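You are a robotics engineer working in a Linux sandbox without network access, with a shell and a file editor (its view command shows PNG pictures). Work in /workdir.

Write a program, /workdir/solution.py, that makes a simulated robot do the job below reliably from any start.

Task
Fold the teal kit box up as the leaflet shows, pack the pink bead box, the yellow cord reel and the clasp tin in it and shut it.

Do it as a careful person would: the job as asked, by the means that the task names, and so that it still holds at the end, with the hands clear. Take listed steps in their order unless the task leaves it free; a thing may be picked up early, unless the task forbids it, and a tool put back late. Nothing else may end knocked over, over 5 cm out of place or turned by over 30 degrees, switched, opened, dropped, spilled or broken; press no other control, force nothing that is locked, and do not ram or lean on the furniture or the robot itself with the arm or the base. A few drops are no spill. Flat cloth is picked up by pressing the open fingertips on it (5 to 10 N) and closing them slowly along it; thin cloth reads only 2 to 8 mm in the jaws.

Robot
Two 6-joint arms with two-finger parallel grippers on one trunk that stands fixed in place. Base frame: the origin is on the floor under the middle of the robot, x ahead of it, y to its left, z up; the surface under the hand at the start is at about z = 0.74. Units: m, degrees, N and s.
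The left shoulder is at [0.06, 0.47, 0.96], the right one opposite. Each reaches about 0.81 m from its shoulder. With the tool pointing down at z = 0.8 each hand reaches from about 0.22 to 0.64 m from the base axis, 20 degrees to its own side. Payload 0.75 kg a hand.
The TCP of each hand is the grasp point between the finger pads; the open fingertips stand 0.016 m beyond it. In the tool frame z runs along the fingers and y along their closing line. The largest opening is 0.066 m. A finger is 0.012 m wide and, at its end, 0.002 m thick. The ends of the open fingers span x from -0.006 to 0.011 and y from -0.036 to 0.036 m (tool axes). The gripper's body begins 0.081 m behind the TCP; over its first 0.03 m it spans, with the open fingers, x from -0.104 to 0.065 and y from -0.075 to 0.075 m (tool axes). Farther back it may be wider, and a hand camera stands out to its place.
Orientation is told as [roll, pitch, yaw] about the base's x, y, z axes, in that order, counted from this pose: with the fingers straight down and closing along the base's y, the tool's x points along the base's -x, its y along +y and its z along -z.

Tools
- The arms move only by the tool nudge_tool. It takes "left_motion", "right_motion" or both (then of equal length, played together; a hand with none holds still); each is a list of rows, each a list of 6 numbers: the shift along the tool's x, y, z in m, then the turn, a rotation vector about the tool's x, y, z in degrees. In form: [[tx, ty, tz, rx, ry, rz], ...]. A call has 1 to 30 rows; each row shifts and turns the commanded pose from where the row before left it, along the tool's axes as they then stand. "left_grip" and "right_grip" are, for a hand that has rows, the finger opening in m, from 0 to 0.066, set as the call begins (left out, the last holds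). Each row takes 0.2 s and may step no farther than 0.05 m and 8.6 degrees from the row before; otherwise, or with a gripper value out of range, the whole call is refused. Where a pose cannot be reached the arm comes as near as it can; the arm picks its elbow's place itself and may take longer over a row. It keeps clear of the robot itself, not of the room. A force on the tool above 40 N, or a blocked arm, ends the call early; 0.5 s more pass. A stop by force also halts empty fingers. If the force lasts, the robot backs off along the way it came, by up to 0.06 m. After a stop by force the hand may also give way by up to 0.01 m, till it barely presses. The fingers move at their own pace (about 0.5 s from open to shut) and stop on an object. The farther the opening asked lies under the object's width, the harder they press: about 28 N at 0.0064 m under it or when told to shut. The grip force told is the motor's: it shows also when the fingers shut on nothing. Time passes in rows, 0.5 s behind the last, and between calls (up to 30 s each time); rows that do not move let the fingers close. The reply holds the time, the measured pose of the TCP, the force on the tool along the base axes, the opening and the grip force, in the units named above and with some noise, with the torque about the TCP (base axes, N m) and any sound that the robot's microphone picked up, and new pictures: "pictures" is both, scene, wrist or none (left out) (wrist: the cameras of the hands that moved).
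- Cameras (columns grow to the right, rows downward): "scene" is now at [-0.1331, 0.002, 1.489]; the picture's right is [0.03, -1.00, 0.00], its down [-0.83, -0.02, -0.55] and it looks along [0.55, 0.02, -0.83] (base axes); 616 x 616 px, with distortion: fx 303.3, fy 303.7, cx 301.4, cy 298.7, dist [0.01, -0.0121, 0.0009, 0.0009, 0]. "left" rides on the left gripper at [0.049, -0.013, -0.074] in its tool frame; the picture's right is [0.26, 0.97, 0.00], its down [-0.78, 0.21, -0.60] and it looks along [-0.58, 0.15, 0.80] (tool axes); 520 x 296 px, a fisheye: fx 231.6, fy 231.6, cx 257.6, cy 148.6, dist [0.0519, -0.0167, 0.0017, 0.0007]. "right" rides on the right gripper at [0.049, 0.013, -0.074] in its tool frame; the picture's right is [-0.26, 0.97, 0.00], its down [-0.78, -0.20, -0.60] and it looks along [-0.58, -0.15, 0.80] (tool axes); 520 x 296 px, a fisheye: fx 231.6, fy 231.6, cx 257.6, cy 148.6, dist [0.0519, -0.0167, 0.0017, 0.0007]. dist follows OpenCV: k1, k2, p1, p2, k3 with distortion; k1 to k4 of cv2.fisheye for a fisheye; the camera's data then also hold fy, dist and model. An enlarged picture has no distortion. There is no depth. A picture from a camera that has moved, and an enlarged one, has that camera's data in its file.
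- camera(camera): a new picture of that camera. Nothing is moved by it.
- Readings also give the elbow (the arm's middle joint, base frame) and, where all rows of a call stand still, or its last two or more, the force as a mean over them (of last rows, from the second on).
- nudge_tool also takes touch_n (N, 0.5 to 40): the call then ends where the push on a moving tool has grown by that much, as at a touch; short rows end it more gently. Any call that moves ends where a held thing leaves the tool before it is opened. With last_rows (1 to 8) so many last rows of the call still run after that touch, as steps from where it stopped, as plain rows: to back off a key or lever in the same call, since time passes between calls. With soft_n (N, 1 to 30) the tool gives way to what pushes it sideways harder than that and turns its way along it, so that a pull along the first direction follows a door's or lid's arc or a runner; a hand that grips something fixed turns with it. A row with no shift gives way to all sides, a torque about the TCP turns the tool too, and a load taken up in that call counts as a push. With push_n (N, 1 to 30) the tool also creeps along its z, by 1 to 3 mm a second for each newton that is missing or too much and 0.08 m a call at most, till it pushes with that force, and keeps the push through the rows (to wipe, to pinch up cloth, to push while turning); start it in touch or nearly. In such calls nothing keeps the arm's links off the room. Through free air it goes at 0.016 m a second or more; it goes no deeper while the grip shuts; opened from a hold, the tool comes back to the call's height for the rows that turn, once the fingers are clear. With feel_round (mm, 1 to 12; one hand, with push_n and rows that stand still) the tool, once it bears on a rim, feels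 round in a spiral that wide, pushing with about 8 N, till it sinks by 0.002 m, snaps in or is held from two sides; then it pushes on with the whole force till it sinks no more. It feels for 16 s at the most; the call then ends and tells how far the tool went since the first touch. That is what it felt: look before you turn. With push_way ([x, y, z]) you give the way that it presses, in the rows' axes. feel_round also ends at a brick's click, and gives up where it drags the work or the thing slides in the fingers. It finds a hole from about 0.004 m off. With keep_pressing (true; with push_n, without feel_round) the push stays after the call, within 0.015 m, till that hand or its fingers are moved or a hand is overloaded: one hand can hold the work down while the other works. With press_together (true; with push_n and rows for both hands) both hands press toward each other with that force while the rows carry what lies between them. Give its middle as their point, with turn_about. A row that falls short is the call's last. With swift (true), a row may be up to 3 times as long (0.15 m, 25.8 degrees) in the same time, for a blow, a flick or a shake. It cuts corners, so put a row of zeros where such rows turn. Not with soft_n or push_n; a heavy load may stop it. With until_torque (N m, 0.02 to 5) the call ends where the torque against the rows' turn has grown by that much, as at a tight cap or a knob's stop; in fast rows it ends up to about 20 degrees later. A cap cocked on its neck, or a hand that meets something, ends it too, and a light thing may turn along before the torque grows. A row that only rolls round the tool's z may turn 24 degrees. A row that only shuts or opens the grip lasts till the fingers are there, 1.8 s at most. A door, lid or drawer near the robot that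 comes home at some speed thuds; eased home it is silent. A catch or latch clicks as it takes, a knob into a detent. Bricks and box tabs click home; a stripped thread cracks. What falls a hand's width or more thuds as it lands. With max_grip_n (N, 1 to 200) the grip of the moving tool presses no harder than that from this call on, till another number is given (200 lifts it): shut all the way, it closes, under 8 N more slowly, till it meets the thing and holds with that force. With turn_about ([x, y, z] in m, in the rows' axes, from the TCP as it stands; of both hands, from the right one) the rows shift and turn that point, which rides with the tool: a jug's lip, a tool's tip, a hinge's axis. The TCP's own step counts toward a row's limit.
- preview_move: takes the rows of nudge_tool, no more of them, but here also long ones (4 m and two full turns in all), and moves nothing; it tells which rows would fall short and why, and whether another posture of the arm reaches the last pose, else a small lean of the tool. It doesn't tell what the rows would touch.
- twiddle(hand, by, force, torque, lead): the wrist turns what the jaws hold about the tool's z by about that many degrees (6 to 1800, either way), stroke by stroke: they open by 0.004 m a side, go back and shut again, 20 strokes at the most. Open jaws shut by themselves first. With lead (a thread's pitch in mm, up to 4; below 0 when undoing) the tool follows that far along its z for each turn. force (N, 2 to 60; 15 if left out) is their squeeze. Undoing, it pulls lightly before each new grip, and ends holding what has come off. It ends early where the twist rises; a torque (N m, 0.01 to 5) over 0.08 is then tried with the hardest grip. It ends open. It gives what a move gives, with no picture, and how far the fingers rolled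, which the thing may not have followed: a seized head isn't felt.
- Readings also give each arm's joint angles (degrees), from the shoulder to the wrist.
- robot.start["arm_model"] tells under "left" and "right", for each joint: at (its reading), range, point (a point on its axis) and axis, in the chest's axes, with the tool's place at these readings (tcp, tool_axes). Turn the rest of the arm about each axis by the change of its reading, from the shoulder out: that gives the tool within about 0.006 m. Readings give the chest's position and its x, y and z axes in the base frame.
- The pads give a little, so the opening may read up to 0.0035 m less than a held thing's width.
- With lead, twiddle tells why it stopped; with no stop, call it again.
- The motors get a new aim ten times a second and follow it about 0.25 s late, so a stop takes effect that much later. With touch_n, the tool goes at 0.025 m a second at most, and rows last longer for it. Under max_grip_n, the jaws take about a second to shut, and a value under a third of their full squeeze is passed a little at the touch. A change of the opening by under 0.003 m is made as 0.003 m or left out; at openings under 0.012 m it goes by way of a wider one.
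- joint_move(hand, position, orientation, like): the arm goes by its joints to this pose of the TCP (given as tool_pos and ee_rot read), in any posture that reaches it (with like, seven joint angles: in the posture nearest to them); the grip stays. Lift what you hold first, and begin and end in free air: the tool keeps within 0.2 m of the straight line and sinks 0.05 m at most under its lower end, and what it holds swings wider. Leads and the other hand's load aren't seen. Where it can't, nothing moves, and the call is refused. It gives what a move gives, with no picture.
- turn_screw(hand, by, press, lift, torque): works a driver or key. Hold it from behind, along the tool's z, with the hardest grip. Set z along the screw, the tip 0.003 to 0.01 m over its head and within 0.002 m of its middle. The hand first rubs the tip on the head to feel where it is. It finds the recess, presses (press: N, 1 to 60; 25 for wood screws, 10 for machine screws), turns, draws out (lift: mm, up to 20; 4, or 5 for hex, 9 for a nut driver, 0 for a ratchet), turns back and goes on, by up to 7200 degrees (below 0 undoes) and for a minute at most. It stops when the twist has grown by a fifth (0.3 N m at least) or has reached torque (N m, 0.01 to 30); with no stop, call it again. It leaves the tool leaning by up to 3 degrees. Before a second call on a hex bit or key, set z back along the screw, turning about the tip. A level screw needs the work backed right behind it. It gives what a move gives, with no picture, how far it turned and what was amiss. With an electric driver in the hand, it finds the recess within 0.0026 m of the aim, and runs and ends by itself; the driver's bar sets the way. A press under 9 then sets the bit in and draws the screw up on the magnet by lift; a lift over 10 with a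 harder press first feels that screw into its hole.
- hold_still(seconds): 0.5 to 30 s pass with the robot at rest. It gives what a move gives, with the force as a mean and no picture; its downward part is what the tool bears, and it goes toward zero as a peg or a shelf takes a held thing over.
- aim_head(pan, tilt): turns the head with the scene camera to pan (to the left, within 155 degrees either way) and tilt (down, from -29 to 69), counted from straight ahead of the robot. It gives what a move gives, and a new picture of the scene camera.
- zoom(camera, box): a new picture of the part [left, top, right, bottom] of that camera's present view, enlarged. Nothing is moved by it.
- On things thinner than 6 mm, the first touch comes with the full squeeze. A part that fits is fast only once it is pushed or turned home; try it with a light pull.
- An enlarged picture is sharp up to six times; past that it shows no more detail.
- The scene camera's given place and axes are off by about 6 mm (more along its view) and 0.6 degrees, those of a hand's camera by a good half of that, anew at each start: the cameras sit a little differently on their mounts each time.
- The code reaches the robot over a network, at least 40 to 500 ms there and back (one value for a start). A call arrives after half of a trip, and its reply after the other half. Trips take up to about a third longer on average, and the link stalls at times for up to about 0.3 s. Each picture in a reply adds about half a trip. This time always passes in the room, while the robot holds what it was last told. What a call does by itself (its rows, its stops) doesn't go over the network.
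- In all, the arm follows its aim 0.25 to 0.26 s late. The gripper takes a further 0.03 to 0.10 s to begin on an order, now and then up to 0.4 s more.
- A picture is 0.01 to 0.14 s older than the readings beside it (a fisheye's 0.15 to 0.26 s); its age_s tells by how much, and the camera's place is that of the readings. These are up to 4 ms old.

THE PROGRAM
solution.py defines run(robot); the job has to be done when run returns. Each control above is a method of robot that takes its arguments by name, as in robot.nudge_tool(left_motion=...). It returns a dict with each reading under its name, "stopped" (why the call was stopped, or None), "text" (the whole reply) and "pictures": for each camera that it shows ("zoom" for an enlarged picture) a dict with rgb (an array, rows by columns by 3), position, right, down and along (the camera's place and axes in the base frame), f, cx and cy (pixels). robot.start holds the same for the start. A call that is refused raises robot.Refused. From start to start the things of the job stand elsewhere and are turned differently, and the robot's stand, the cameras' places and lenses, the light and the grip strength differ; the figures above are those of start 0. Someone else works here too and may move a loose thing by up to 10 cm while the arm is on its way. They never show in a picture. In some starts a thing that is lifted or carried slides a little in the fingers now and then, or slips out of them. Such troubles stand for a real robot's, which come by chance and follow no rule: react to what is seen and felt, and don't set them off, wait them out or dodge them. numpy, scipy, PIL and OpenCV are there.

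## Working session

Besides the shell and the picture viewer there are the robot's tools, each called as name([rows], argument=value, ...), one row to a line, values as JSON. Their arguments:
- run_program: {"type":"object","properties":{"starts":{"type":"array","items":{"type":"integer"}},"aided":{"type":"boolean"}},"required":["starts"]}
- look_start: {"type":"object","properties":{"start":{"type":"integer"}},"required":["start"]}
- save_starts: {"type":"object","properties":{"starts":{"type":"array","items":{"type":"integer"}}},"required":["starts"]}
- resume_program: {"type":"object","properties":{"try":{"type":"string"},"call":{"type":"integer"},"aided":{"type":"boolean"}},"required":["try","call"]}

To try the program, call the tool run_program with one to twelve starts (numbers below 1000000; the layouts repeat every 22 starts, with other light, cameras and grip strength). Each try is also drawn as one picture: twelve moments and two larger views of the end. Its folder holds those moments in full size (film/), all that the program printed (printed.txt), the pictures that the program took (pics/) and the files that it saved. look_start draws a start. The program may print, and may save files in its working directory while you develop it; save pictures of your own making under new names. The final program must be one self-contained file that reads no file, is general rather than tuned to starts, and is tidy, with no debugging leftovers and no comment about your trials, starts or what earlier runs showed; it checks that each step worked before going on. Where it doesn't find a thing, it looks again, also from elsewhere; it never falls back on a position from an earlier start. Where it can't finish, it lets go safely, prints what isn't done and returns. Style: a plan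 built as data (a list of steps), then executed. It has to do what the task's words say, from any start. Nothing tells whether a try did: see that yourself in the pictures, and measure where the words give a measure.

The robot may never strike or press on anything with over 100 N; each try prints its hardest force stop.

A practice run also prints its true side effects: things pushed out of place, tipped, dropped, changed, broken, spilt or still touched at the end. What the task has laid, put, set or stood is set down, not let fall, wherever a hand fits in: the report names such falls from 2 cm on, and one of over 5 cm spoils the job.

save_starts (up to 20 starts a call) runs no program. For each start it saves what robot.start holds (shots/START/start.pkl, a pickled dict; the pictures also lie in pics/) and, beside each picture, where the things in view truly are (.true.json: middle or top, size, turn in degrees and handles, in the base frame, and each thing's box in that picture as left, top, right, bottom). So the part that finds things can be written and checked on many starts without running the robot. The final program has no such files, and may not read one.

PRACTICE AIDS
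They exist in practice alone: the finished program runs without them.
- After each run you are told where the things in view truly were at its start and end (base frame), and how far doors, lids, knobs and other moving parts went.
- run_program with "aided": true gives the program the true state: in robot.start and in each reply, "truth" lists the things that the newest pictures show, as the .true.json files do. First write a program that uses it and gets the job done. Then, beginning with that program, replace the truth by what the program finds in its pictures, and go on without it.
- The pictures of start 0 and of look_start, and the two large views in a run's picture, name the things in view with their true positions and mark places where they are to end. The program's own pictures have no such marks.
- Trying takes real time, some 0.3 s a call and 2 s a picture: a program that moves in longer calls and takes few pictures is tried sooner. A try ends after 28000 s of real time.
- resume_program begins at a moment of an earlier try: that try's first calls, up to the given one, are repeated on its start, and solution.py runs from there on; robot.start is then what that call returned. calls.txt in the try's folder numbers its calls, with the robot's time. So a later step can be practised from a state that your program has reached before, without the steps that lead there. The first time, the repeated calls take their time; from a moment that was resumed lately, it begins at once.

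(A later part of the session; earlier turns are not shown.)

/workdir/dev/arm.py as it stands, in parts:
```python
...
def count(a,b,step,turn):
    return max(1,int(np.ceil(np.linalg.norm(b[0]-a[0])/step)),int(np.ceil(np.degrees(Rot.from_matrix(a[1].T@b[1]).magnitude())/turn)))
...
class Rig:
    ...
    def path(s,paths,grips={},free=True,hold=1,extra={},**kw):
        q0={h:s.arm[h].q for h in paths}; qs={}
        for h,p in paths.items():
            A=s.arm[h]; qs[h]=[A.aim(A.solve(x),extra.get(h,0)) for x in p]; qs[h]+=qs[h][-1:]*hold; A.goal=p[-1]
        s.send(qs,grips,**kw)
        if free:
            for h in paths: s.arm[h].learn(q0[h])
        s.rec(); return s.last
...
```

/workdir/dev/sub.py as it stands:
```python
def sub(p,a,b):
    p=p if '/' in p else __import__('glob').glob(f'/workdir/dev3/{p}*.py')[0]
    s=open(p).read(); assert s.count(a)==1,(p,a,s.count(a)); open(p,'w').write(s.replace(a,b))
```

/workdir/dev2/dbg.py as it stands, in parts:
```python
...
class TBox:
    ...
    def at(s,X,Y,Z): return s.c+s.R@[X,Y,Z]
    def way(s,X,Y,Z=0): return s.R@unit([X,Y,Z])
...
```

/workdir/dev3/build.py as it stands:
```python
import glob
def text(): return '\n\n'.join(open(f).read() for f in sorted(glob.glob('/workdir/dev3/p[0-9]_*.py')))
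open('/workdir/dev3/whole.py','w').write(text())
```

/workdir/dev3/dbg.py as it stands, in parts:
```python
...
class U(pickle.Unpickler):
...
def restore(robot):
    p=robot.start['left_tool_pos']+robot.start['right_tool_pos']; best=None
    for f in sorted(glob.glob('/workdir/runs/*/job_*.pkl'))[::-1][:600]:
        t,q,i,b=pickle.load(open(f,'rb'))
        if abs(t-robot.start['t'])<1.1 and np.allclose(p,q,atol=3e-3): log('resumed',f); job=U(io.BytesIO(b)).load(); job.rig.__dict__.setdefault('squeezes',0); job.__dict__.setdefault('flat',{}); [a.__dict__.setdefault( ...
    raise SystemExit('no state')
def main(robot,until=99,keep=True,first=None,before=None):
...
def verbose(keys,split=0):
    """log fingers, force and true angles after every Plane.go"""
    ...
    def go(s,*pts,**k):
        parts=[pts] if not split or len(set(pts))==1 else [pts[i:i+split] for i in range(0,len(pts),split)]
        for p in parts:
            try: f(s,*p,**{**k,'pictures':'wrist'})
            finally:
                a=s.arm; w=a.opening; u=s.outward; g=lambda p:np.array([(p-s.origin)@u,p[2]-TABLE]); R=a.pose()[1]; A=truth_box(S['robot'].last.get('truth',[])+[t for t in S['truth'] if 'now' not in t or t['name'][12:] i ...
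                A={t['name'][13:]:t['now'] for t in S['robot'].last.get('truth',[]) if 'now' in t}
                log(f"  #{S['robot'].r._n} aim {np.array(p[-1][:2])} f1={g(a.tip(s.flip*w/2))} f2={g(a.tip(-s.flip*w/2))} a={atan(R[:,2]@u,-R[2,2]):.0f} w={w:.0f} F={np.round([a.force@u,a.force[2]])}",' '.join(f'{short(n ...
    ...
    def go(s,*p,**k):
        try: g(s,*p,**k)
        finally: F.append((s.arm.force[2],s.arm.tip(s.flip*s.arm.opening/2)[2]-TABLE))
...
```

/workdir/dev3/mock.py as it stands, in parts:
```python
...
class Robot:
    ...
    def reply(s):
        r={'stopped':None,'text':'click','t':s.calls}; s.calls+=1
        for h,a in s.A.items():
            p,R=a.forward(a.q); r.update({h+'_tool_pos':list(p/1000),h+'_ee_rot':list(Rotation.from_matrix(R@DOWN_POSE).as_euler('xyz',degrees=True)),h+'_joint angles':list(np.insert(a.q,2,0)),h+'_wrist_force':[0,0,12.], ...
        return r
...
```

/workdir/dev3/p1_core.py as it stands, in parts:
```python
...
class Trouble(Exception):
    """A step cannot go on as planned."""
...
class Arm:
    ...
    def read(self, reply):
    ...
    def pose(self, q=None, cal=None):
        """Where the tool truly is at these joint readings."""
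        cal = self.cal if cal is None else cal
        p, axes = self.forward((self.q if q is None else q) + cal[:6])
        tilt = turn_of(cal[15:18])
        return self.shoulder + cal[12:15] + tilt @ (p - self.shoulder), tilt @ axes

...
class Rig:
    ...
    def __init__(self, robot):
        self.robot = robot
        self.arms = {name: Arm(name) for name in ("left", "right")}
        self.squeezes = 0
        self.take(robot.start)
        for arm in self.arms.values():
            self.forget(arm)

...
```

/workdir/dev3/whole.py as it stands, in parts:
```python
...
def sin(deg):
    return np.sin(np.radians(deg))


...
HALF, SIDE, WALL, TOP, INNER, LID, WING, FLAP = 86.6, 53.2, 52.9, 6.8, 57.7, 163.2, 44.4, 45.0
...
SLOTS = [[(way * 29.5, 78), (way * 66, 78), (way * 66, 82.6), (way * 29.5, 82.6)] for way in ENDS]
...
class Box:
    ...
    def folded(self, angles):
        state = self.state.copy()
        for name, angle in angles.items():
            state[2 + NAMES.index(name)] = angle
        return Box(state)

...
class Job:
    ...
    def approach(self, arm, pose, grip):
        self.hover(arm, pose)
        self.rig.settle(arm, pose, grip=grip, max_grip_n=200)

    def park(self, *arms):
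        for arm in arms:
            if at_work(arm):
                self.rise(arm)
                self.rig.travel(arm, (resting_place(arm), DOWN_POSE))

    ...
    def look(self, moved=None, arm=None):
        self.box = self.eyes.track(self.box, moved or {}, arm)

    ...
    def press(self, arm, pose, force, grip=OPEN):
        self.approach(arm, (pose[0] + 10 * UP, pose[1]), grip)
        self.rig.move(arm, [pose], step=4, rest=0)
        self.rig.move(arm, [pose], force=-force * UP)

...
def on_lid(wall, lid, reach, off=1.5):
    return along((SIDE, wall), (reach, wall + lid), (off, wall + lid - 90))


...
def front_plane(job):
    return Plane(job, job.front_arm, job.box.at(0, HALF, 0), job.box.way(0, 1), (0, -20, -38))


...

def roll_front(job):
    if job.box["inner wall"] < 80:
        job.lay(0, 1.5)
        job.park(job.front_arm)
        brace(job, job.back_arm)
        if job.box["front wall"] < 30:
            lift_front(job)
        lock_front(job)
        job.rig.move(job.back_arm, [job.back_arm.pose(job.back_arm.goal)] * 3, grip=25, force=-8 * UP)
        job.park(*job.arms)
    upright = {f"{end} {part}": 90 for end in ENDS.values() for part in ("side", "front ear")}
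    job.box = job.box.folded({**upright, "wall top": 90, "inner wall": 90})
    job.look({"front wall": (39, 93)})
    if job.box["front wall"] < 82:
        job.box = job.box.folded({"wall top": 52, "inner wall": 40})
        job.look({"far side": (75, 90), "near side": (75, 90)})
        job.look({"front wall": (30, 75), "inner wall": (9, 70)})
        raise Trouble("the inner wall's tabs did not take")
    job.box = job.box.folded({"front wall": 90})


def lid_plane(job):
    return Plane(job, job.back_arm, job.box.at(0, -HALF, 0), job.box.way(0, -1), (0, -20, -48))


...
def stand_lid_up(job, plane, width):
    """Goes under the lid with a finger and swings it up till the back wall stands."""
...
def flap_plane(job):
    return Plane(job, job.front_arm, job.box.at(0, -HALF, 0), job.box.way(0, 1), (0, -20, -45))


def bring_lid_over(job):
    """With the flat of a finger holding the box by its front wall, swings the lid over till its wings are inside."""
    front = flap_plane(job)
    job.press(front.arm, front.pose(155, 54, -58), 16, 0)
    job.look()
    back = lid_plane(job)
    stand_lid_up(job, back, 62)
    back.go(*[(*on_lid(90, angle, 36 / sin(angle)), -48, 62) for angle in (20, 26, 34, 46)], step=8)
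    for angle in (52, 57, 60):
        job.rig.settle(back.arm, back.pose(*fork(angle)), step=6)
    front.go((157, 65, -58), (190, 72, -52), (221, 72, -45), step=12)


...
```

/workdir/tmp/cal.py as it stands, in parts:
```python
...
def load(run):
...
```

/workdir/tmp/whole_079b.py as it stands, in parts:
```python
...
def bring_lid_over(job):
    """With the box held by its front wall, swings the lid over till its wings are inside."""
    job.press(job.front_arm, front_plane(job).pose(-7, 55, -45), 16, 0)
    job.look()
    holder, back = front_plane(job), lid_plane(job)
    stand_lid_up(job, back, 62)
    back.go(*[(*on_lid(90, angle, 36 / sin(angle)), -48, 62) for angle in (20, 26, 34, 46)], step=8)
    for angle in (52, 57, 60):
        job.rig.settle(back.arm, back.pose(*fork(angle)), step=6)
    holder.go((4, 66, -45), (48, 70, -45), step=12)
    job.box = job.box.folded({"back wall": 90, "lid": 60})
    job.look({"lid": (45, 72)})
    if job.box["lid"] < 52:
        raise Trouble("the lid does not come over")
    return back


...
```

```bash
cd /workdir && grep -h "heard" runs/079*/log.txt runs/083*/log.txt | sed 's/#[0-9]* //' | sort | uniq -c; for d in runs/079* runs/083*; do echo -n "${d:5} "; awk '/^===/{s=$2} /heard/{printf "[%s]%s ", s, substr($0,index($0,"heard")+7)} s==10&&/look/&&!p{p=1; match($0,/wt=[^ ]*/); printf "%s ", substr($0,RSTART,RLENGTH)} END{print ""}' $d/log.txt; done; python3 -c "
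import pickle; s=pickle.load(open('shots/0/start.pkl','rb')); print([k for k in s])"
```

```text
     18     > heard: click, click
079_start1 [9]click, click wt=90(86) 
079_start12 [9]click, click wt=90(83) 
079_start19 [9]click, click wt=90(83) 
079_start2 [9]click, click wt=90(82) 
079_start4 [9]click, click wt=90(82) 
079_start5 [9]click, click wt=90(80) 
079_start6 [9]click, click wt=90(82) 
079_start7 [9]click, click wt=90(80) 
083_start10 [9]click, click wt=90(81) 
083_start11 [9]click, click wt=90(82) 
083_start13 [9]click, click wt=90(84) 
083_start14 [9]click, click wt=90(82) 
083_start15 [9]click, click wt=90(82) 
083_start16 [9]click, click wt=90(82) 
083_start18 [9]click, click wt=90(82) 
083_start20 
083_start21 [9]click, click wt=90(81) 
083_start3 [9]click, click wt=90(81) 
083_start7 wt=90(78) 
083_start8 [9]click, click wt=90(82) 
['stopped', 'text', 't', 'left_tool_pos', 'left_ee_rot', 'left_wrist_force', 'left_ft_torque', 'left_opening', 'left_finger_force', 'left_joint angles', 'left_elbow', 'right_tool_pos', 'right_ee_rot', 'right_wrist_force', 'right_ft_torque', 'right_opening', 'right_finger_force', 'right_joint angles', 'right_elbow', 'chest position', 'chest axes', 'head pan, tilt', 'pictures', 'arm_model']
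```

```bash
cd /workdir && python3 - <<'E'
import sys,re; sys.path.insert(0,'dev')
from sub import sub
sub('p1','''        self.squeezes = 0
''','''        self.squeezes = self.clicks = 0
''')
sub('p1','''        for arm in self.arms.values():
            arm.read(reply)''','''        self.clicks += sum(line.count("click") for line in reply["text"].splitlines() if line.startswith("heard"))
        for arm in self.arms.values():
            arm.read(reply)''')
sub('p6','''def roll_front(job):''','''def press_front(job, force):
    """Bears down on the front wall with the flat of a finger; its point could lodge in a crease there."""
    job.press(job.front_arm, front_plane(job).pose(-18, 54, -58), force, 0)


def roll_front(job):''')
sub('p6','''    job.box = job.box.folded({"front wall": 90})
''','''    job.box = job.box.folded({"front wall": 90})
    for force in (16, 24):
        if job.rig.clicks < len(SLOTS):
            press_front(job, force)
            job.park(job.front_arm)
''')
sub('p6','''    """With the flat of a finger holding the box by its front wall, swings the lid over till its wings are inside."""
    front = flap_plane(job)
    job.press(front.arm, front.pose(155, 54, -58), 16, 0)
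    job.look()
    back = lid_plane(job)
''','''    """With the box held by its front wall, swings the lid over till its wings are inside."""
    press_front(job, 16)
    job.look()
    front, back = flap_plane(job), lid_plane(job)
''')
sub('p6','''job.box.at(0, HALF, 0), job.box.way(0, 1), (0, -20, -38))''','''job.box.at(0, HALF, 0), job.box.way(0, 1), (0, -20, -45))''')
sub('dev3/dbg.py','''job.rig.__dict__.setdefault('squeezes',0);''','''job.rig.__dict__.setdefault('squeezes',0); job.rig.__dict__.setdefault('clicks',2);''')
E
python3 dev3/build.py; cat > solution.py <<'E'
import sys; sys.path.insert(0,'/workdir/dev3')
import dbg
W=dbg.W
def run(robot):
    dbg.verbose(['back wall','lid','lid flap'])
    W.ATTEMPTS=3
    n=[0]; f=W.on_flap; t=W.tuck_flap
    def tuck(job):
        n[0]+=1
        W.on_flap=(lambda lid,flap,r,off:f(lid,min(flap,70),r,off+6)) if n[0]<3 else f
        r=t(job)
        if n[0]==2: raise W.Trouble('test')
        return r
    W.tuck_flap=tuck
    dbg.main(robot)
E
```

```text
(no output)
```

resume_program(try="083_start14", call=901, aided=true)

```text
start 14: the program ran to its end; ended at 1540 s after 131 calls; force stops 1, the hardest at 42 N; side effects: none; picture: runs/092_start14/film.png
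truly, at the start (base frame, m): teal kit box middle [0.46, 0.003, 0.741], turned -176.0 degrees; pink bead box middle [0.471, 0.276, 0.75], turned 37.0 degrees; teal kit box inside top [0.46, 0.001, 0.743], turned -176.0 degrees; yellow cord reel middle [0.478, 0.402, 0.75], turned -57.0 degrees; clasp tin middle [0.425, -0.452, 0.749], turned -38.0 degrees; teal kit box right back ear middle [0.354, -0.117, 0.741], turned to 0.0 degrees (shut 90.0, open 0.0); teal kit box inner wall middle [0.449, 0.175, 0.741], turned to -0.0 degrees (shut 90.0, open 0.0); teal kit box right side middle [0.347, -0.005, 0.741], turned to -0.0 degrees (shut 90.0, open 0.0); teal kit box wall top middle [0.451, 0.145, 0.741], turned to -0.0 degrees (shut 90.0, open 0.0); teal kit box back wall middle [0.467, -0.111, 0.741], turned to -0.0 degrees (shut 90.0, open 0.0); teal kit box front wall middle [0.453, 0.116, 0.741], turned to -0.0 degrees (shut 90.0, open 0.0); teal kit box right lid wing middle [0.372, -0.228, 0.741], turned to 0.0 degrees (shut 90.0, open 0.0); teal kit box left front ear middle [0.566, 0.122, 0.741], turned to -0.0 degrees (shut 90.0, open 0.0); teal kit box right front ear middle [0.34, 0.108, 0.741], turned to -0.0 degrees (shut 90.0, open 0.0); teal kit box lid middle [0.474, -0.218, 0.741], turned to 0.0 degrees (shut 90.0, open 0.0); teal kit box left back ear middle [0.58, -0.103, 0.741], turned to 0.0 degrees (shut 90.0, open 0.0)
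truly, at the end (base frame, m): teal kit box middle [0.415, 0.129, 0.741], turned -179.0 degrees; pink bead box middle [0.384, 0.142, 0.753], turned -2.0 degrees; teal kit box inside top [0.415, 0.127, 0.743], turned -179.0 degrees; yellow cord reel middle [0.459, 0.139, 0.753], turned -45.0 degrees; clasp tin middle [0.38, 0.082, 0.752], turned 45.0 degrees; teal kit box wall top middle [0.413, 0.212, 0.794], turned to 94.8 degrees (shut 90.0, open 0.0); teal kit box front wall middle [0.413, 0.215, 0.768], turned to 89.5 degrees (shut 90.0, open 0.0); teal kit box inner wall middle [0.414, 0.208, 0.768], turned to 84.4 degrees (shut 90.0, open 0.0); teal kit box right side middle [0.328, 0.127, 0.768], turned to 89.8 degrees (shut 90.0, open 0.0); resin bangle middle [0.58, -0.78, 0.889], turned 0.0 degrees; teal kit box lid flap middle [0.416, 0.053, 0.95], turned to 63.2 degrees (shut 90.0, open 0.0); teal kit box left side middle [0.502, 0.13, 0.768], turned to 89.8 degrees (shut 90.0, open 0.0)
truly, parts that move: teal kit box right back ear turns from 90 (shut) to 0 (open) degrees: 0 at the start, -17 to 165.5 on the way, 87 at the end; teal kit box inner wall turns from 90 (shut) to 0 (open) degrees: -0 at the start, -0 to 101.7 on the way, 84.4 at the end; teal kit box right side turns from 90 (shut) to 0 (open) degrees: -0 at the start, -0 to 144.4 on the way, 89.8 at the end; teal kit box wall top turns from 90 (shut) to 0 (open) degrees: -0 at the start, -0.3 to 98.1 on the way, 94.8 at the end; teal kit box back wall turns from 90 (shut) to 0 (open) degrees: -0 at the start, -0.6 to 90.5 on the way, 50.3 at the end; teal kit box front wall turns from 90 (shut) to 0 (open) degrees: -0 at the start, -0.3 to 90.7 on the way, 89.5 at the end; teal kit box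 right lid wing turns from 90 (shut) to 0 (open) degrees: 0 at the start, 0 to 160.2 on the way, 86 at the end; teal kit box left front ear turns from 90 (shut) to 0 (open) degrees: -0 at the start, -26.8 to 165.2 on the way, 89.6 at the end
```

```bash
cd /workdir; cut -c1-130 runs/092*/log.txt | awk '/aim \[-4[3-9]/{next} /aim \[1[4-9][0-9]\.[0-9] /{k++; if(k%3) next} {print}' | sed 's/f2=\[[^]]*\] //'
```

```text
resumed /workdir/runs/083_start14/job_0902.pkl
=== 17 shut the lid #2 t=1334 real=2
   find #4 [409.5  59.8  -1. ] err [0.5 1.6 0.3] wt=90(82) iw=90(97) flap=70(66)
   look 82 #5 [409.7  59.8  -0.6] err [0.7 1.6 0.7] wt=90(82) iw=90(97) bw=32 lid=-3(-1) flap=70(66)
   look 77 #10 [410.   59.8  -0.7] err [0.8 1.6 0.7]
  #14 aim [189.   83.6] f1=[189.8  81.3] a=-48 w=62 F=[0. 1.] lid=-1 lf=66
  #15 aim [-21.8 176.6] f1=[-19.6 176.6] a=-48 w=61 F=[3. 1.] lid=9 lf=66
  #16 aim [-35.   90.5] f1=[-35.1  94.7] a=-48 w=62 F=[-0.  4.] bw=90 lid=41 lf=65 [1.2 1. ]
  #21 aim [221  72] f1=[220.7  70.7] a=-45 w=0 F=[-1. -3.] bw=90 lid=60 lf=65 [-0.2  1. ]
   follow 67 slid 3.9 #22 [409.6  63.6  -0.7] err [0.3 4.3 0.3] lid=60(60) flap=70(65)
  #25 aim [-42.9  80.3] f1=[-40.7  74.9] a=-44 w=62 F=[3. 3.] bw=90 lid=66 lf=65 [3.1 1. ]
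  #26 aim [170.6 117.6] f1=[166.7 119.2] a=-45 w=0 F=[-0.  0.] bw=90 lid=66 lf=65 [-3.1  1. ]
  #32 aim [178.7  88.3] f1=[173.4  89.2] a=-46 w=0 F=[0. 2.] bw=90 lid=78 lf=65 [-2.1  1. ]
  #40 aim [221  72] f1=[220.8  70.8] a=-45 w=0 F=[-2. -2.] bw=90 lid=83 lf=52 [-0.  1.]
   tucked False
   follow 52 slid 7.9 #44 [407.9  71.5  -0.7] err [0.2 5.8 0.3] bw=90(84) lid=58(66) flap=70(52)
  #45 aim [175.  145.5] f1=[175.  145.1] a=-45 w=0 F=[-0. -3.] bw=84 lid=66 lf=53 [-5.9  1. ]
  #46 aim [164.5 132.1] f1=[159.8 133.9] a=-46 w=0 F=[1. 0.] bw=84 lid=65 lf=53 [-5.9  1. ]
  #47 aim [-42.   81.9] f1=[-42.8  82.7] a=-46 w=62 F=[4. 2.] bw=84 lid=64 lf=56 [-3.  1.]
  #52 aim [175.8 100.9] f1=[170.6 103.7] a=-45 w=0 F=[-0.  2.] bw=85 lid=72 lf=62 [3. 1.]
  #58 aim [181.3  68.2] f1=[176.5  70.3] a=-46 w=0 F=[-0.  2.] bw=87 lid=81 lf=64 [3. 1.]
  #62 aim [221  72] f1=[220.4  70.3] a=-45 w=0 F=[-1. -3.] bw=88 lid=81 lf=63 [3.1 1. ]
   tucked False
  #67 aim [230 120] f1=[231.1 118. ] a=-45 w=0 F=[-0. -2.] bw=84 lid=64 lf=63 [4.1 1. ]
  #68 aim [205 100] f1=[204.9  99. ] a=-48 w=62 F=[-1. -3.] bw=51 lid=50 lf=63 [-4.1  1. ]
## trouble (shut the lid): test
   find #76 [406.5  75.2  -0.8] err [-0.6 -0.  -0.1]
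   find #78 [406.4  75.2  -0.8] err [-0.6 -0.  -0.1]
   look 70 #79 [406.6  75.9  -0.8] err [-0.4  0.7 -0.1] bw=53 lid=47
   look 70 #85 [406.7  75.9  -0.8] err [0.1 0.5 0.2]
  #90 aim [ 26.1 197.6] f1=[ 26.7 199. ] a=-48 w=62 F=[-1.  1.] lid=50 lf=63
  #91 aim [-103.5  122.2] f1=[-101.8  130.9] a=-48 w=62 F=[15.  9.] bw=90 lid=63 lf=69 [-1.8  1. ]
  #92 aim [-35.   90.5] f1=[-41.  139.3] a=-52 w=63 F=[18. 28.] bw=65 lid=59 lf=63 [-4.9  1. ]
    > #94 stopped in row 2 (right hand): the force on the tool passed its limit at 42 N (the readings are from after the stop); th
  #102 aim [221  72] f1=[220.4  90.6] a=-47 w=0 F=[-0. -2.] bw=68 lid=56 lf=63 [46.9  1. ]
  #104 aim [230 120] f1=[230.  139.3] a=-47 w=0 F=[-1. -2.] bw=68 lid=56 lf=63 [47.9  1. ]
  #105 aim [205 100] f1=[202.5  89. ] a=-47 w=66 F=[-1. -3.] lid=50 lf=63
## trouble (shut the lid): the lid does not come over
   find #113 [416.2 123.    1.4] err [-0.2 -0.4  0.4] iw=90(85) flap=70(63)
   find #115 [415.6 136.9   1.4] err [-0.8 13.5  0.5] iw=90(85) flap=70(63)
   look 69 #116 [416.  124.    1.4] err [-0.3  0.6  0.4] iw=90(85) bw=52 lid=47 flap=70(63)
   look 69 #121 [416.3 123.9   1.3] err [-0.1  0.7  0.5] wt=90(94) iw=90(85)
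  #125 aim [ 28.6 197.2] f1=[ 23.1 231.8] a=-48 w=62 F=[ 2. -1.] lid=50 lf=63
  #126 aim [230 120] f1=[228.6 118.4] a=-45 w=0 F=[-1. -2.] lid=49 lf=63
  #126 aim [205 100] f1=[ 23.  232.1] a=-48 w=62 F=[2. 0.] lid=49 lf=63
## trouble (shut the lid): a pose lies beyond the right arm's joint limits
GAVE UP
```

```bash
cd /workdir && python3 - <<'E'
import sys,re; sys.path.insert(0,'dev')
from sub import sub
sub('p6','''    stand_lid_up(job, back, 62)
    back.go(*[(*on_lid(90, angle, 36 / sin(angle)), -48, 62) for angle in (20, 26, 34, 46)], step=8)
''','''    if job.box["lid"] < 25:
        stand_lid_up(job, back, 62)
        back.go(*[(*on_lid(90, angle, 36 / sin(angle)), -48, 62) for angle in (20, 26, 34, 46)], step=8)
    else:
        job.approach(back.arm, back.pose(130, 84, -48, 62), 62)
        back.go((-32, 84, -48, 62), step=8)
''')
E
python3 dev3/build.py; cat > solution.py <<'E'
import sys; sys.path.insert(0,'/workdir/dev3')
import dbg
W=dbg.W
def run(robot):
    dbg.verbose(['back wall','lid','lid flap'])
    W.ATTEMPTS=3
    n=[0]; f=W.on_flap; t=W.tuck_flap
    def tuck(job):
        n[0]+=1
        W.on_flap=(lambda lid,flap,r,off:f(lid,min(flap,70),r,off+6)) if n[0] in(1,2) else f
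        r=t(job)
        if n[0]==1: raise W.Trouble('test')
        return r
    W.tuck_flap=tuck
    dbg.main(robot)
E
```

```text
(no output)
```

resume_program(try="083_start14", call=901, aided=true)

```text
start 14: the program ran to its end; ended at 1555 s after 141 calls; force stops 0; side effects: none; picture: runs/093_start14/film.png
truly, at the start (base frame, m): teal kit box middle [0.46, 0.003, 0.741], turned -176.0 degrees; pink bead box middle [0.471, 0.276, 0.75], turned 37.0 degrees; teal kit box inside top [0.46, 0.001, 0.743], turned -176.0 degrees; yellow cord reel middle [0.478, 0.402, 0.75], turned -57.0 degrees; clasp tin middle [0.425, -0.452, 0.749], turned -38.0 degrees; teal kit box right back ear middle [0.354, -0.117, 0.741], turned to 0.0 degrees (shut 90.0, open 0.0); teal kit box inner wall middle [0.449, 0.175, 0.741], turned to -0.0 degrees (shut 90.0, open 0.0); teal kit box right side middle [0.347, -0.005, 0.741], turned to -0.0 degrees (shut 90.0, open 0.0); teal kit box wall top middle [0.451, 0.145, 0.741], turned to -0.0 degrees (shut 90.0, open 0.0); teal kit box back wall middle [0.467, -0.111, 0.741], turned to -0.0 degrees (shut 90.0, open 0.0); teal kit box front wall middle [0.453, 0.116, 0.741], turned to -0.0 degrees (shut 90.0, open 0.0); teal kit box right lid wing middle [0.372, -0.228, 0.741], turned to 0.0 degrees (shut 90.0, open 0.0); teal kit box left front ear middle [0.566, 0.122, 0.741], turned to -0.0 degrees (shut 90.0, open 0.0); teal kit box right front ear middle [0.34, 0.108, 0.741], turned to -0.0 degrees (shut 90.0, open 0.0); teal kit box lid middle [0.474, -0.218, 0.741], turned to 0.0 degrees (shut 90.0, open 0.0); teal kit box left back ear middle [0.58, -0.103, 0.741], turned to 0.0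 degrees (shut 90.0, open 0.0)
truly, at the end (base frame, m): teal kit box middle [0.409, 0.084, 0.741], turned -180.0 degrees; teal kit box wall top middle [0.409, 0.167, 0.794], turned to 91.9 degrees (shut 90.0, open 0.0); teal kit box right front ear middle [0.352, 0.167, 0.768], turned to 89.6 degrees (shut 90.0, open 0.0); teal kit box front wall middle [0.409, 0.17, 0.768], turned to 89.5 degrees (shut 90.0, open 0.0); teal kit box inner wall middle [0.409, 0.163, 0.768], turned to 87.3 degrees (shut 90.0, open 0.0); teal kit box lid flap middle [0.409, 0.159, 0.766], turned to 85.2 degrees (shut 90.0, open 0.0); resin bangle middle [0.58, -0.78, 0.889], turned 0.0 degrees; teal kit box right side middle [0.323, 0.083, 0.768], turned to 89.7 degrees (shut 90.0, open 0.0)
truly, parts that move: teal kit box right back ear turns from 90 (shut) to 0 (open) degrees: 0 at the start, 0 to 90 on the way, 89.5 at the end; teal kit box inner wall turns from 90 (shut) to 0 (open) degrees: -0 at the start, -0 to 96.9 on the way, 87.3 at the end; teal kit box right side turns from 90 (shut) to 0 (open) degrees: -0 at the start, -0 to 89.7 on the way, 89.7 at the end; teal kit box wall top turns from 90 (shut) to 0 (open) degrees: -0 at the start, -0 to 92 on the way, 91.9 at the end; teal kit box back wall turns from 90 (shut) to 0 (open) degrees: -0 at the start, -0 to 90.5 on the way, 87.7 at the end; teal kit box front wall turns from 90 (shut) to 0 (open) degrees: -0 at the start, -0 to 89.5 on the way, 89.5 at the end; teal kit box right lid wing turns from 90 (shut) to 0 (open) degrees: 0 at the start, 0 to 89.7 on the way, 88.9 at the end; teal kit box left front ear turns from 90 (shut) to 0 (open) degrees: -0 at the start, -0 to -0 on the way, -0 at the end
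```

```bash
cd /workdir; sed -n '/trouble/,$p' runs/093*/log.txt | cut -c1-130 | awk '/aim \[-4[3-9]/{next} /aim \[1[4-9][0-9]\.[0-9] /{k++; if(k%3) next} {print}' | sed 's/f2=\[[^]]*\] //'
```

```text
## trouble (shut the lid): test
   find #59 [410.7  68.2  -0.2] err [-0.3  0.   0.5]
   find #61 [410.7  68.2  -0.2] err [-0.3  0.   0.5]
   look 67 #62 [410.8  69.2  -0.1] err [-0.2  1.   0.6] bw=54 lid=45
   look 65 #68 [411.   69.4  -0. ] err [0.2 1.2 0.6]
  #72 aim [-32  84] f1=[-30.8  82.9] a=-48 w=61 F=[3. 1.] bw=84 lid=59 lf=55 [0.8 2. ]
  #81 aim [221  72] f1=[221.5  70.1] a=-45 w=0 F=[-1. -3.] bw=87 lid=63 lf=55 [1.2 1. ]
   follow 54 slid 8.6 #82 [411.   78.    0.2] err [0.3 7.3 0.5] lid=59(63) flap=70(55)
  #85 aim [-41.7  82.3] f1=[-41.6  80.9] a=-46 w=62 F=[3. 3.] bw=86 lid=64 lf=55 [-0.6  1. ]
  #86 aim [169.5 120.5] f1=[164.8 121.4] a=-45 w=0 F=[-1.  2.] bw=86 lid=66 lf=57 [1.6 1. ]
  #92 aim [178.4  89.5] f1=[173.4  91. ] a=-46 w=0 F=[0. 2.] bw=87 lid=75 lf=59 [1.6 1. ]
  #100 aim [221  72] f1=[220.8  69.3] a=-45 w=0 F=[-2. -1.] bw=88 lid=83 lf=60 [1.6 1. ]
   tucked False
   follow 62 slid 6.6 #105 [409.9  84.6   0.6] err [0.6 1.  0.3] bw=90(84) lid=57(64) flap=70(60)
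  #106 aim [169.5 144.2] f1=[168.  143.1] a=-45 w=0 F=[ 0. -1.] bw=84 lid=64 lf=60 [-1.  1.]
  #108 aim [-42.4  81.2] f1=[-39.2  81.3] a=-45 w=61 F=[9. 5.] bw=84 lid=66 lf=114 [1. 1.]
  #111 aim [148.1  99.4] f1=[145.7 100.2] a=-45 w=0 F=[2. 1.] bw=85 lid=68 lf=115 [1. 1.]
  #117 aim [153.9  70.2] f1=[150.3  69.4] a=-45 w=0 F=[2. 1.] bw=86 lid=75 lf=117 [1. 1.]
  #123 aim [221  72] f1=[220.1  70.6] a=-45 w=0 F=[-2. -3.] bw=88 lid=93 lf=87 [-1.  1.]
   tucked True
  #125 aim [148  92] f1=[147.4  93.7] a=-45 w=0 F=[-0.  2.] bw=88 lid=93 lf=87 [-1.  1.]
  #126 aim [148  80] f1=[147.8  76.6] a=-45 w=0 F=[0. 0.] bw=88 lid=93 lf=86 [-1.  1.]
  #127 aim [148  66] f1=[147.9  64.5] a=-45 w=0 F=[0. 1.] bw=88 lid=94 lf=86 [-1.  1.]
  #128 aim [-23.8  91.7] f1=[-24.5  83.7] a=-36 w=62 F=[-4. -2.] bw=88 lid=94 lf=86 [1. 1.]
  #129 aim [148  66] f1=[148.5  62.9] a=-44 w=0 F=[1. 1.] bw=88 lid=94 lf=86 [-1.  1.]
  #130 aim [148  58] f1=[148.6  53.4] a=-44 w=0 F=[1. 2.] bw=88 lid=94 lf=86 [-1.  1.]
  #131 aim [148  53] f1=[147.8  50.2] a=-45 w=0 F=[1. 4.] bw=88 lid=95 lf=85 [-1.  1.]
  #132 aim [148  75] f1=[147.3  70.4] a=-44 w=0 F=[-0. -3.] bw=88 lid=95 lf=85 [-1.  1.]
  #133 aim [230 120] f1=[229.7 117.8] a=-45 w=0 F=[-1. -2.] bw=88 lid=95 lf=85 [-1.  1.]
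  #134 aim [205 100] f1=[207.   92.5] a=-48 w=62 F=[-2. -2.] bw=88 lid=95 lf=85 [1. 1.]
   find #141 [409.3  87.5   0.7] err [-0.   3.9  0.3]
   misfit 0.98
   misfit 0.95
## done: shut the lid
=== end #142 t=1555 real=179
```

```bash
cd /workdir && ls && cat solution.py && wc -l dev3/*.py && cat dev3/build.py && cat dev3/dbg.py
```

```text
dev
dev2
dev3
pics
runs
shots
solution.py
start0
tmp
import sys; sys.path.insert(0,'/workdir/dev3')
import dbg
W=dbg.W
def run(robot):
    dbg.verbose(['back wall','lid','lid flap'])
    W.ATTEMPTS=3
    n=[0]; f=W.on_flap; t=W.tuck_flap
    def tuck(job):
        n[0]+=1
        W.on_flap=(lambda lid,flap,r,off:f(lid,min(flap,70),r,off+6)) if n[0] in(1,2) else f
        r=t(job)
        if n[0]==1: raise W.Trouble('test')
        return r
    W.tuck_flap=tuck
    dbg.main(robot)
     3 dev3/build.py
   130 dev3/dbg.py
   101 dev3/mock.py
   291 dev3/p1_core.py
   151 dev3/p2_card.py
   191 dev3/p3_sight.py
   109 dev3/p4_eyes.py
   232 dev3/p5_job.py
   509 dev3/p6_fold.py
   200 dev3/p7_pack.py
    43 dev3/p8_plan.py
  1740 dev3/whole.py
  3700 total
import glob
def text(): return '\n\n'.join(open(f).read() for f in sorted(glob.glob('/workdir/dev3/p[0-9]_*.py')))
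open('/workdir/dev3/whole.py','w').write(text())
"""dev wrapper: logs truth against estimates, saves the job's state before every step so that a resumed try goes on from there"""
import sys,pickle,glob,time,io,traceback,importlib; sys.path.insert(0,'/workdir/dev3')
import whole as W
from whole import *
np.set_printoptions(precision=1,suppress=True,linewidth=200)
def log(*a):
    with open('log.txt','a') as f: print(*a,file=f)
W.print=lambda *a:log('##',*a)
SKIP=('t:','left_','right_','chest','head','left joints','right joints','stops so far','hardest')
S={'truth':None,'job':None}
PIV={'':(0,0),' right side':(-86.6,0),' left side':(86.6,0),' front wall':(0,86.6),' back wall':(0,-86.6)}
def short(n): return ''.join(w[0] for w in n.split()) if ' ' in n else n
def truth_box(T):
    T={t['name'][12:]:t for t in T if t['name'].startswith('teal kit box')}; k=[n for n in PIV if n in T]
    if len(k)<2: return None,{}
    X=np.array([PIV[n] for n in k]); Y=np.array([T[n].get('pivot',T[n]['centre'])[:2] for n in k])*1000
    x=X-X.mean(0); y=Y-Y.mean(0); yaw=atan((x[:,0]*y[:,1]-x[:,1]*y[:,0]).sum(),(x*y).sum()); c=Y.mean(0)-rz(yaw)[:2,:2]@X.mean(0)
    far,near=('left','right') if cos(yaw)>0 else ('right','left')
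    return np.r_[c,yaw],{n.strip().replace(far,'far').replace(near,'near').replace('lid wing','wing').replace('lid flap','flap'):t['now'] for n,t in T.items() if 'now' in t}
class Spy:
    def __init__(s,robot): s.r=robot; s.start=robot.start; s.Refused=robot.Refused; s.t=robot.start['t']; s.last=robot.start
    def __getattr__(s,name):
        f=getattr(s.r,name)
        def g(**k):
            r=f(**k)
            if 't' in r: s.t=r['t']; s.last=r
            if r.get('truth'):
                if name=='zoom' or not S['truth']: S['truth']=r['truth']
                else: S['truth']=list({t['name']:t for t in S['truth']+r['truth']}.values())
            if S.get('forces') and name=='nudge_tool': log('  #%d'%s.r._n,*[f"{h[0]} {1000*np.array(r[h+'_tool_pos'])} F{np.round(r[h+'_wrist_force'])}" for h in('left','right')])
            if name in('nudge_tool','joint_move'):
                for l in r['text'].split('\n'):
                    if l.strip() not in('','taken') and not l.startswith(SKIP) and 'so far' not in l and not l.startswith('picture'): log('    > #%d'%s.r._n,l[:130])
            return r
        return g
def report(tag,box,moved=()):
    rb=S['robot']; o=f"{tag} #{rb.r._n} {box.state[:3]}"; place,A=truth_box(S['truth'] or [])
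    if place is not None: d=box.state[:3]-place; d[2]=(d[2]+180)%360-180; o+=f" err {d}"
    for n in NAMES[1:]:
        if n in moved or abs(box[n]-A.get(n,box[n]))>4: o+=f" {short(n)}={box[n]:.0f}"+(f"({A[n]:.0f})" if n in A else '')
    log(o)
def hook(owner,name,after):
    f=getattr(owner,name)
    def g(*a,**k):
        r=f(*a,**k); after(r,*a,**k); return r
    setattr(owner,name,g)
_align=W.align
def align2(*a,**k):
    r=_align(*a,**k); S['fits']=r[-1]; return r
W.align=align2
_track=W.Eyes.track
def track(e,box,moved,arm=None):
    S['views']=[]; t=time.time()
    try: r=_track(e,box,moved,arm)
    except Trouble: log('   track failed',S['fits']); raise
    finally:
        if S.get('keep'): pickle.dump((box.state,moved,[(np.uint8(v.raw),v.pose,v.focal,v.centre,v.fisheye) for v in S['views']],truth_box(S['truth'] or [])),open('tr_%04d.pkl'%S['robot'].r._n,'wb'))
    report('   look '+'/'.join('%.0f'%(100*f) for f in S['fits']),r,moved); return r
W.Eyes.track=track
hook(W.View,'__init__',lambda r,v,p:(setattr(v,'raw',p['rgb']),S.setdefault('views',[]).append(v)))
hook(W.Eyes,'find_box',lambda r,*a:report('   find',r[0]))
hook(W.Eyes,'calibrate',lambda r,*a:(report('   cal',r[0]),log('   fits',np.sort(r[1])[[0,7,14,-1]]*100,'bounds',S['job'].near,S['job'].foot,S['job'].ends)))
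def items(r,job,view,*names):
    T={t['name']:t for t in S['truth'] or []}
    log('   items #%d'%S['robot'].r._n,*[f"{n.split()[-1]} "+('?' if n in r else f"{job.items[n][0][:2]}")+(f" err {job.items[n][0][:2]-1000*np.array(T[n]['centre'][:2])} z{1000*T[n]['centre'][2]-740:.0f}"+(f" {(job.items[n][1]-T[n]['yaw']+90)%180-90:.0f}deg" if 'bead' in n else '') if n in T and n in job.items else '') for n in names])
hook(W.Job,'notice',items)
hook(W,'best_way',lambda r,*a:log('   way',r[0].name,np.r_[r[1:3]],r[3][:2],round(r[4])))
class P(pickle.Pickler):
    def persistent_id(s,o): return 'robot' if isinstance(o,Spy) else None
class U(pickle.Unpickler):
    def persistent_load(s,k): return S['robot']
def save(job,index):
    b=io.BytesIO(); reply=job.rig.reply; job.rig.reply=None; P(b).dump(job); job.rig.reply=reply; rb=S['robot']
    pickle.dump((rb.t,rb.last['left_tool_pos']+rb.last['right_tool_pos'],index,b.getvalue()),open('job_%04d.pkl'%rb.r._n,'wb'))
def restore(robot):
    p=robot.start['left_tool_pos']+robot.start['right_tool_pos']; best=None
    for f in sorted(glob.glob('/workdir/runs/*/job_*.pkl'))[::-1][:600]:
        t,q,i,b=pickle.load(open(f,'rb'))
        if abs(t-robot.start['t'])<1.1 and np.allclose(p,q,atol=3e-3): log('resumed',f); job=U(io.BytesIO(b)).load(); job.rig.__dict__.setdefault('squeezes',0); job.rig.__dict__.setdefault('clicks',2); job.__dict__.setdefault('flat',{}); [a.__dict__.setdefault('pressing',None) for a in job.arms]; job.rig.take(robot.start); return job,i
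    raise SystemExit('no state')
def main(robot,until=99,keep=True,first=None,before=None):
    rb=S['robot']=Spy(robot); S['keep']=keep; t0=time.time()
    try:
        job,i0=restore(robot) if robot.start['t']>0 else (W.Job(rb),0); S['job']=job
        if before: before(job)
        for i,step in list(enumerate(W.PLAN))[i0 if first is None else first:until]:
            job.rig.take(rb.hold_still(seconds=.5)); save(job,i); log(f'=== {i} {step[0]} #{robot._n} t={rb.t:.0f} real={time.time()-t0:.0f}')
            if not W.carry_out(job,*step): log('GAVE UP'); break
        else: job.rig.take(rb.hold_still(seconds=.5)); save(job,i+1); log(f'=== end #{robot._n} t={rb.t:.0f} real={time.time()-t0:.0f}')
    except Exception as e: log('CRASH',[(f.name,f.lineno) for f in traceback.extract_tb(e.__traceback__)][1:],repr(e)[:200])
def verbose(keys,split=0):
    """log fingers, force and true angles after every Plane.go"""
    f=W.Plane.go
    def go(s,*pts,**k):
        parts=[pts] if not split or len(set(pts))==1 else [pts[i:i+split] for i in range(0,len(pts),split)]
        for p in parts:
            try: f(s,*p,**{**k,'pictures':'wrist'})
            finally:
                a=s.arm; w=a.opening; u=s.outward; g=lambda p:np.array([(p-s.origin)@u,p[2]-TABLE]); R=a.pose()[1]; A=truth_box(S['robot'].last.get('truth',[])+[t for t in S['truth'] if 'now' not in t or t['name'][12:] in PIV])[1]
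                A={t['name'][13:]:t['now'] for t in S['robot'].last.get('truth',[]) if 'now' in t}
                log(f"  #{S['robot'].r._n} aim {np.array(p[-1][:2])} f1={g(a.tip(s.flip*w/2))} f2={g(a.tip(-s.flip*w/2))} a={atan(R[:,2]@u,-R[2,2]):.0f} w={w:.0f} F={np.round([a.force@u,a.force[2]])}",' '.join(f'{short(n)}={A[n]:.0f}' for n in keys if n in A),*[g(1000*np.array(t['pivot'])) for t in S['robot'].last.get('truth',[]) if t['name']=='teal kit box '+keys[0]])
    W.Plane.go=go
def trace(keys,*inside):
    """log tip (box frame), force and true angles after every move made within these functions"""
    f=W.Rig.move
    def move(s,arm,*a,**k):
        if sys._getframe(1).f_code.co_name not in inside: return f(s,arm,*a,**k)
        try: f(s,arm,*a,**{**k,'pictures':'wrist'})
        finally:
            B=S['job'].box; A={t['name'][13:]:t['now'] for t in S['robot'].last.get('truth',[]) if 'now' in t}
            log(f"  #{S['robot'].r._n} tip {B.local(arm.tip())} w={arm.opening:.0f} F={np.round(arm.force@B.axes)}",' '.join(f'{short(n)}={A[n]:.0f}' for n in keys if n in A))
    W.Rig.move=move
hook(W,'shown',lambda r,*a:log('   misfit %.2f'%r))
_slide=W.Rig.slide
def slide(s,paths,push):
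    t0={a:a.tip() for a in paths}; _slide(s,paths,push)
    log('   slide',*[f"{a.name} want {(p[-1][0]-p[0][0])[:2]} got {(a.tip()-t0[a])[:2]}" for a,p in paths.items()],'goal',S['job'].box.state[:2]+0)
W.Rig.slide=slide
_stroke=W.stroke
def stroke(job,plane,length,angle,*a):
    g=W.Plane.go; F=[]
    def go(s,*p,**k):
        try: g(s,*p,**k)
        finally: F.append((s.arm.force[2],s.arm.tip(s.flip*s.arm.opening/2)[2]-TABLE))
    W.Plane.go=go
    try: _stroke(job,plane,length,angle,*a)
    finally: W.Plane.go=g; log('   stroke',plane.arm.name[0],'z%.1f'%(F[1][1] if len(F)>1 else 99),' '.join('%.0f'%f for f,_ in F))
W.stroke=stroke
hook(W,'follow_lid',lambda r,job:report('   follow %.0f slid %.1f'%(100*S['fits'][0],r),job.box,['lid']))
hook(W,'tuck_flap',lambda r,job:log('   tucked',r))
```

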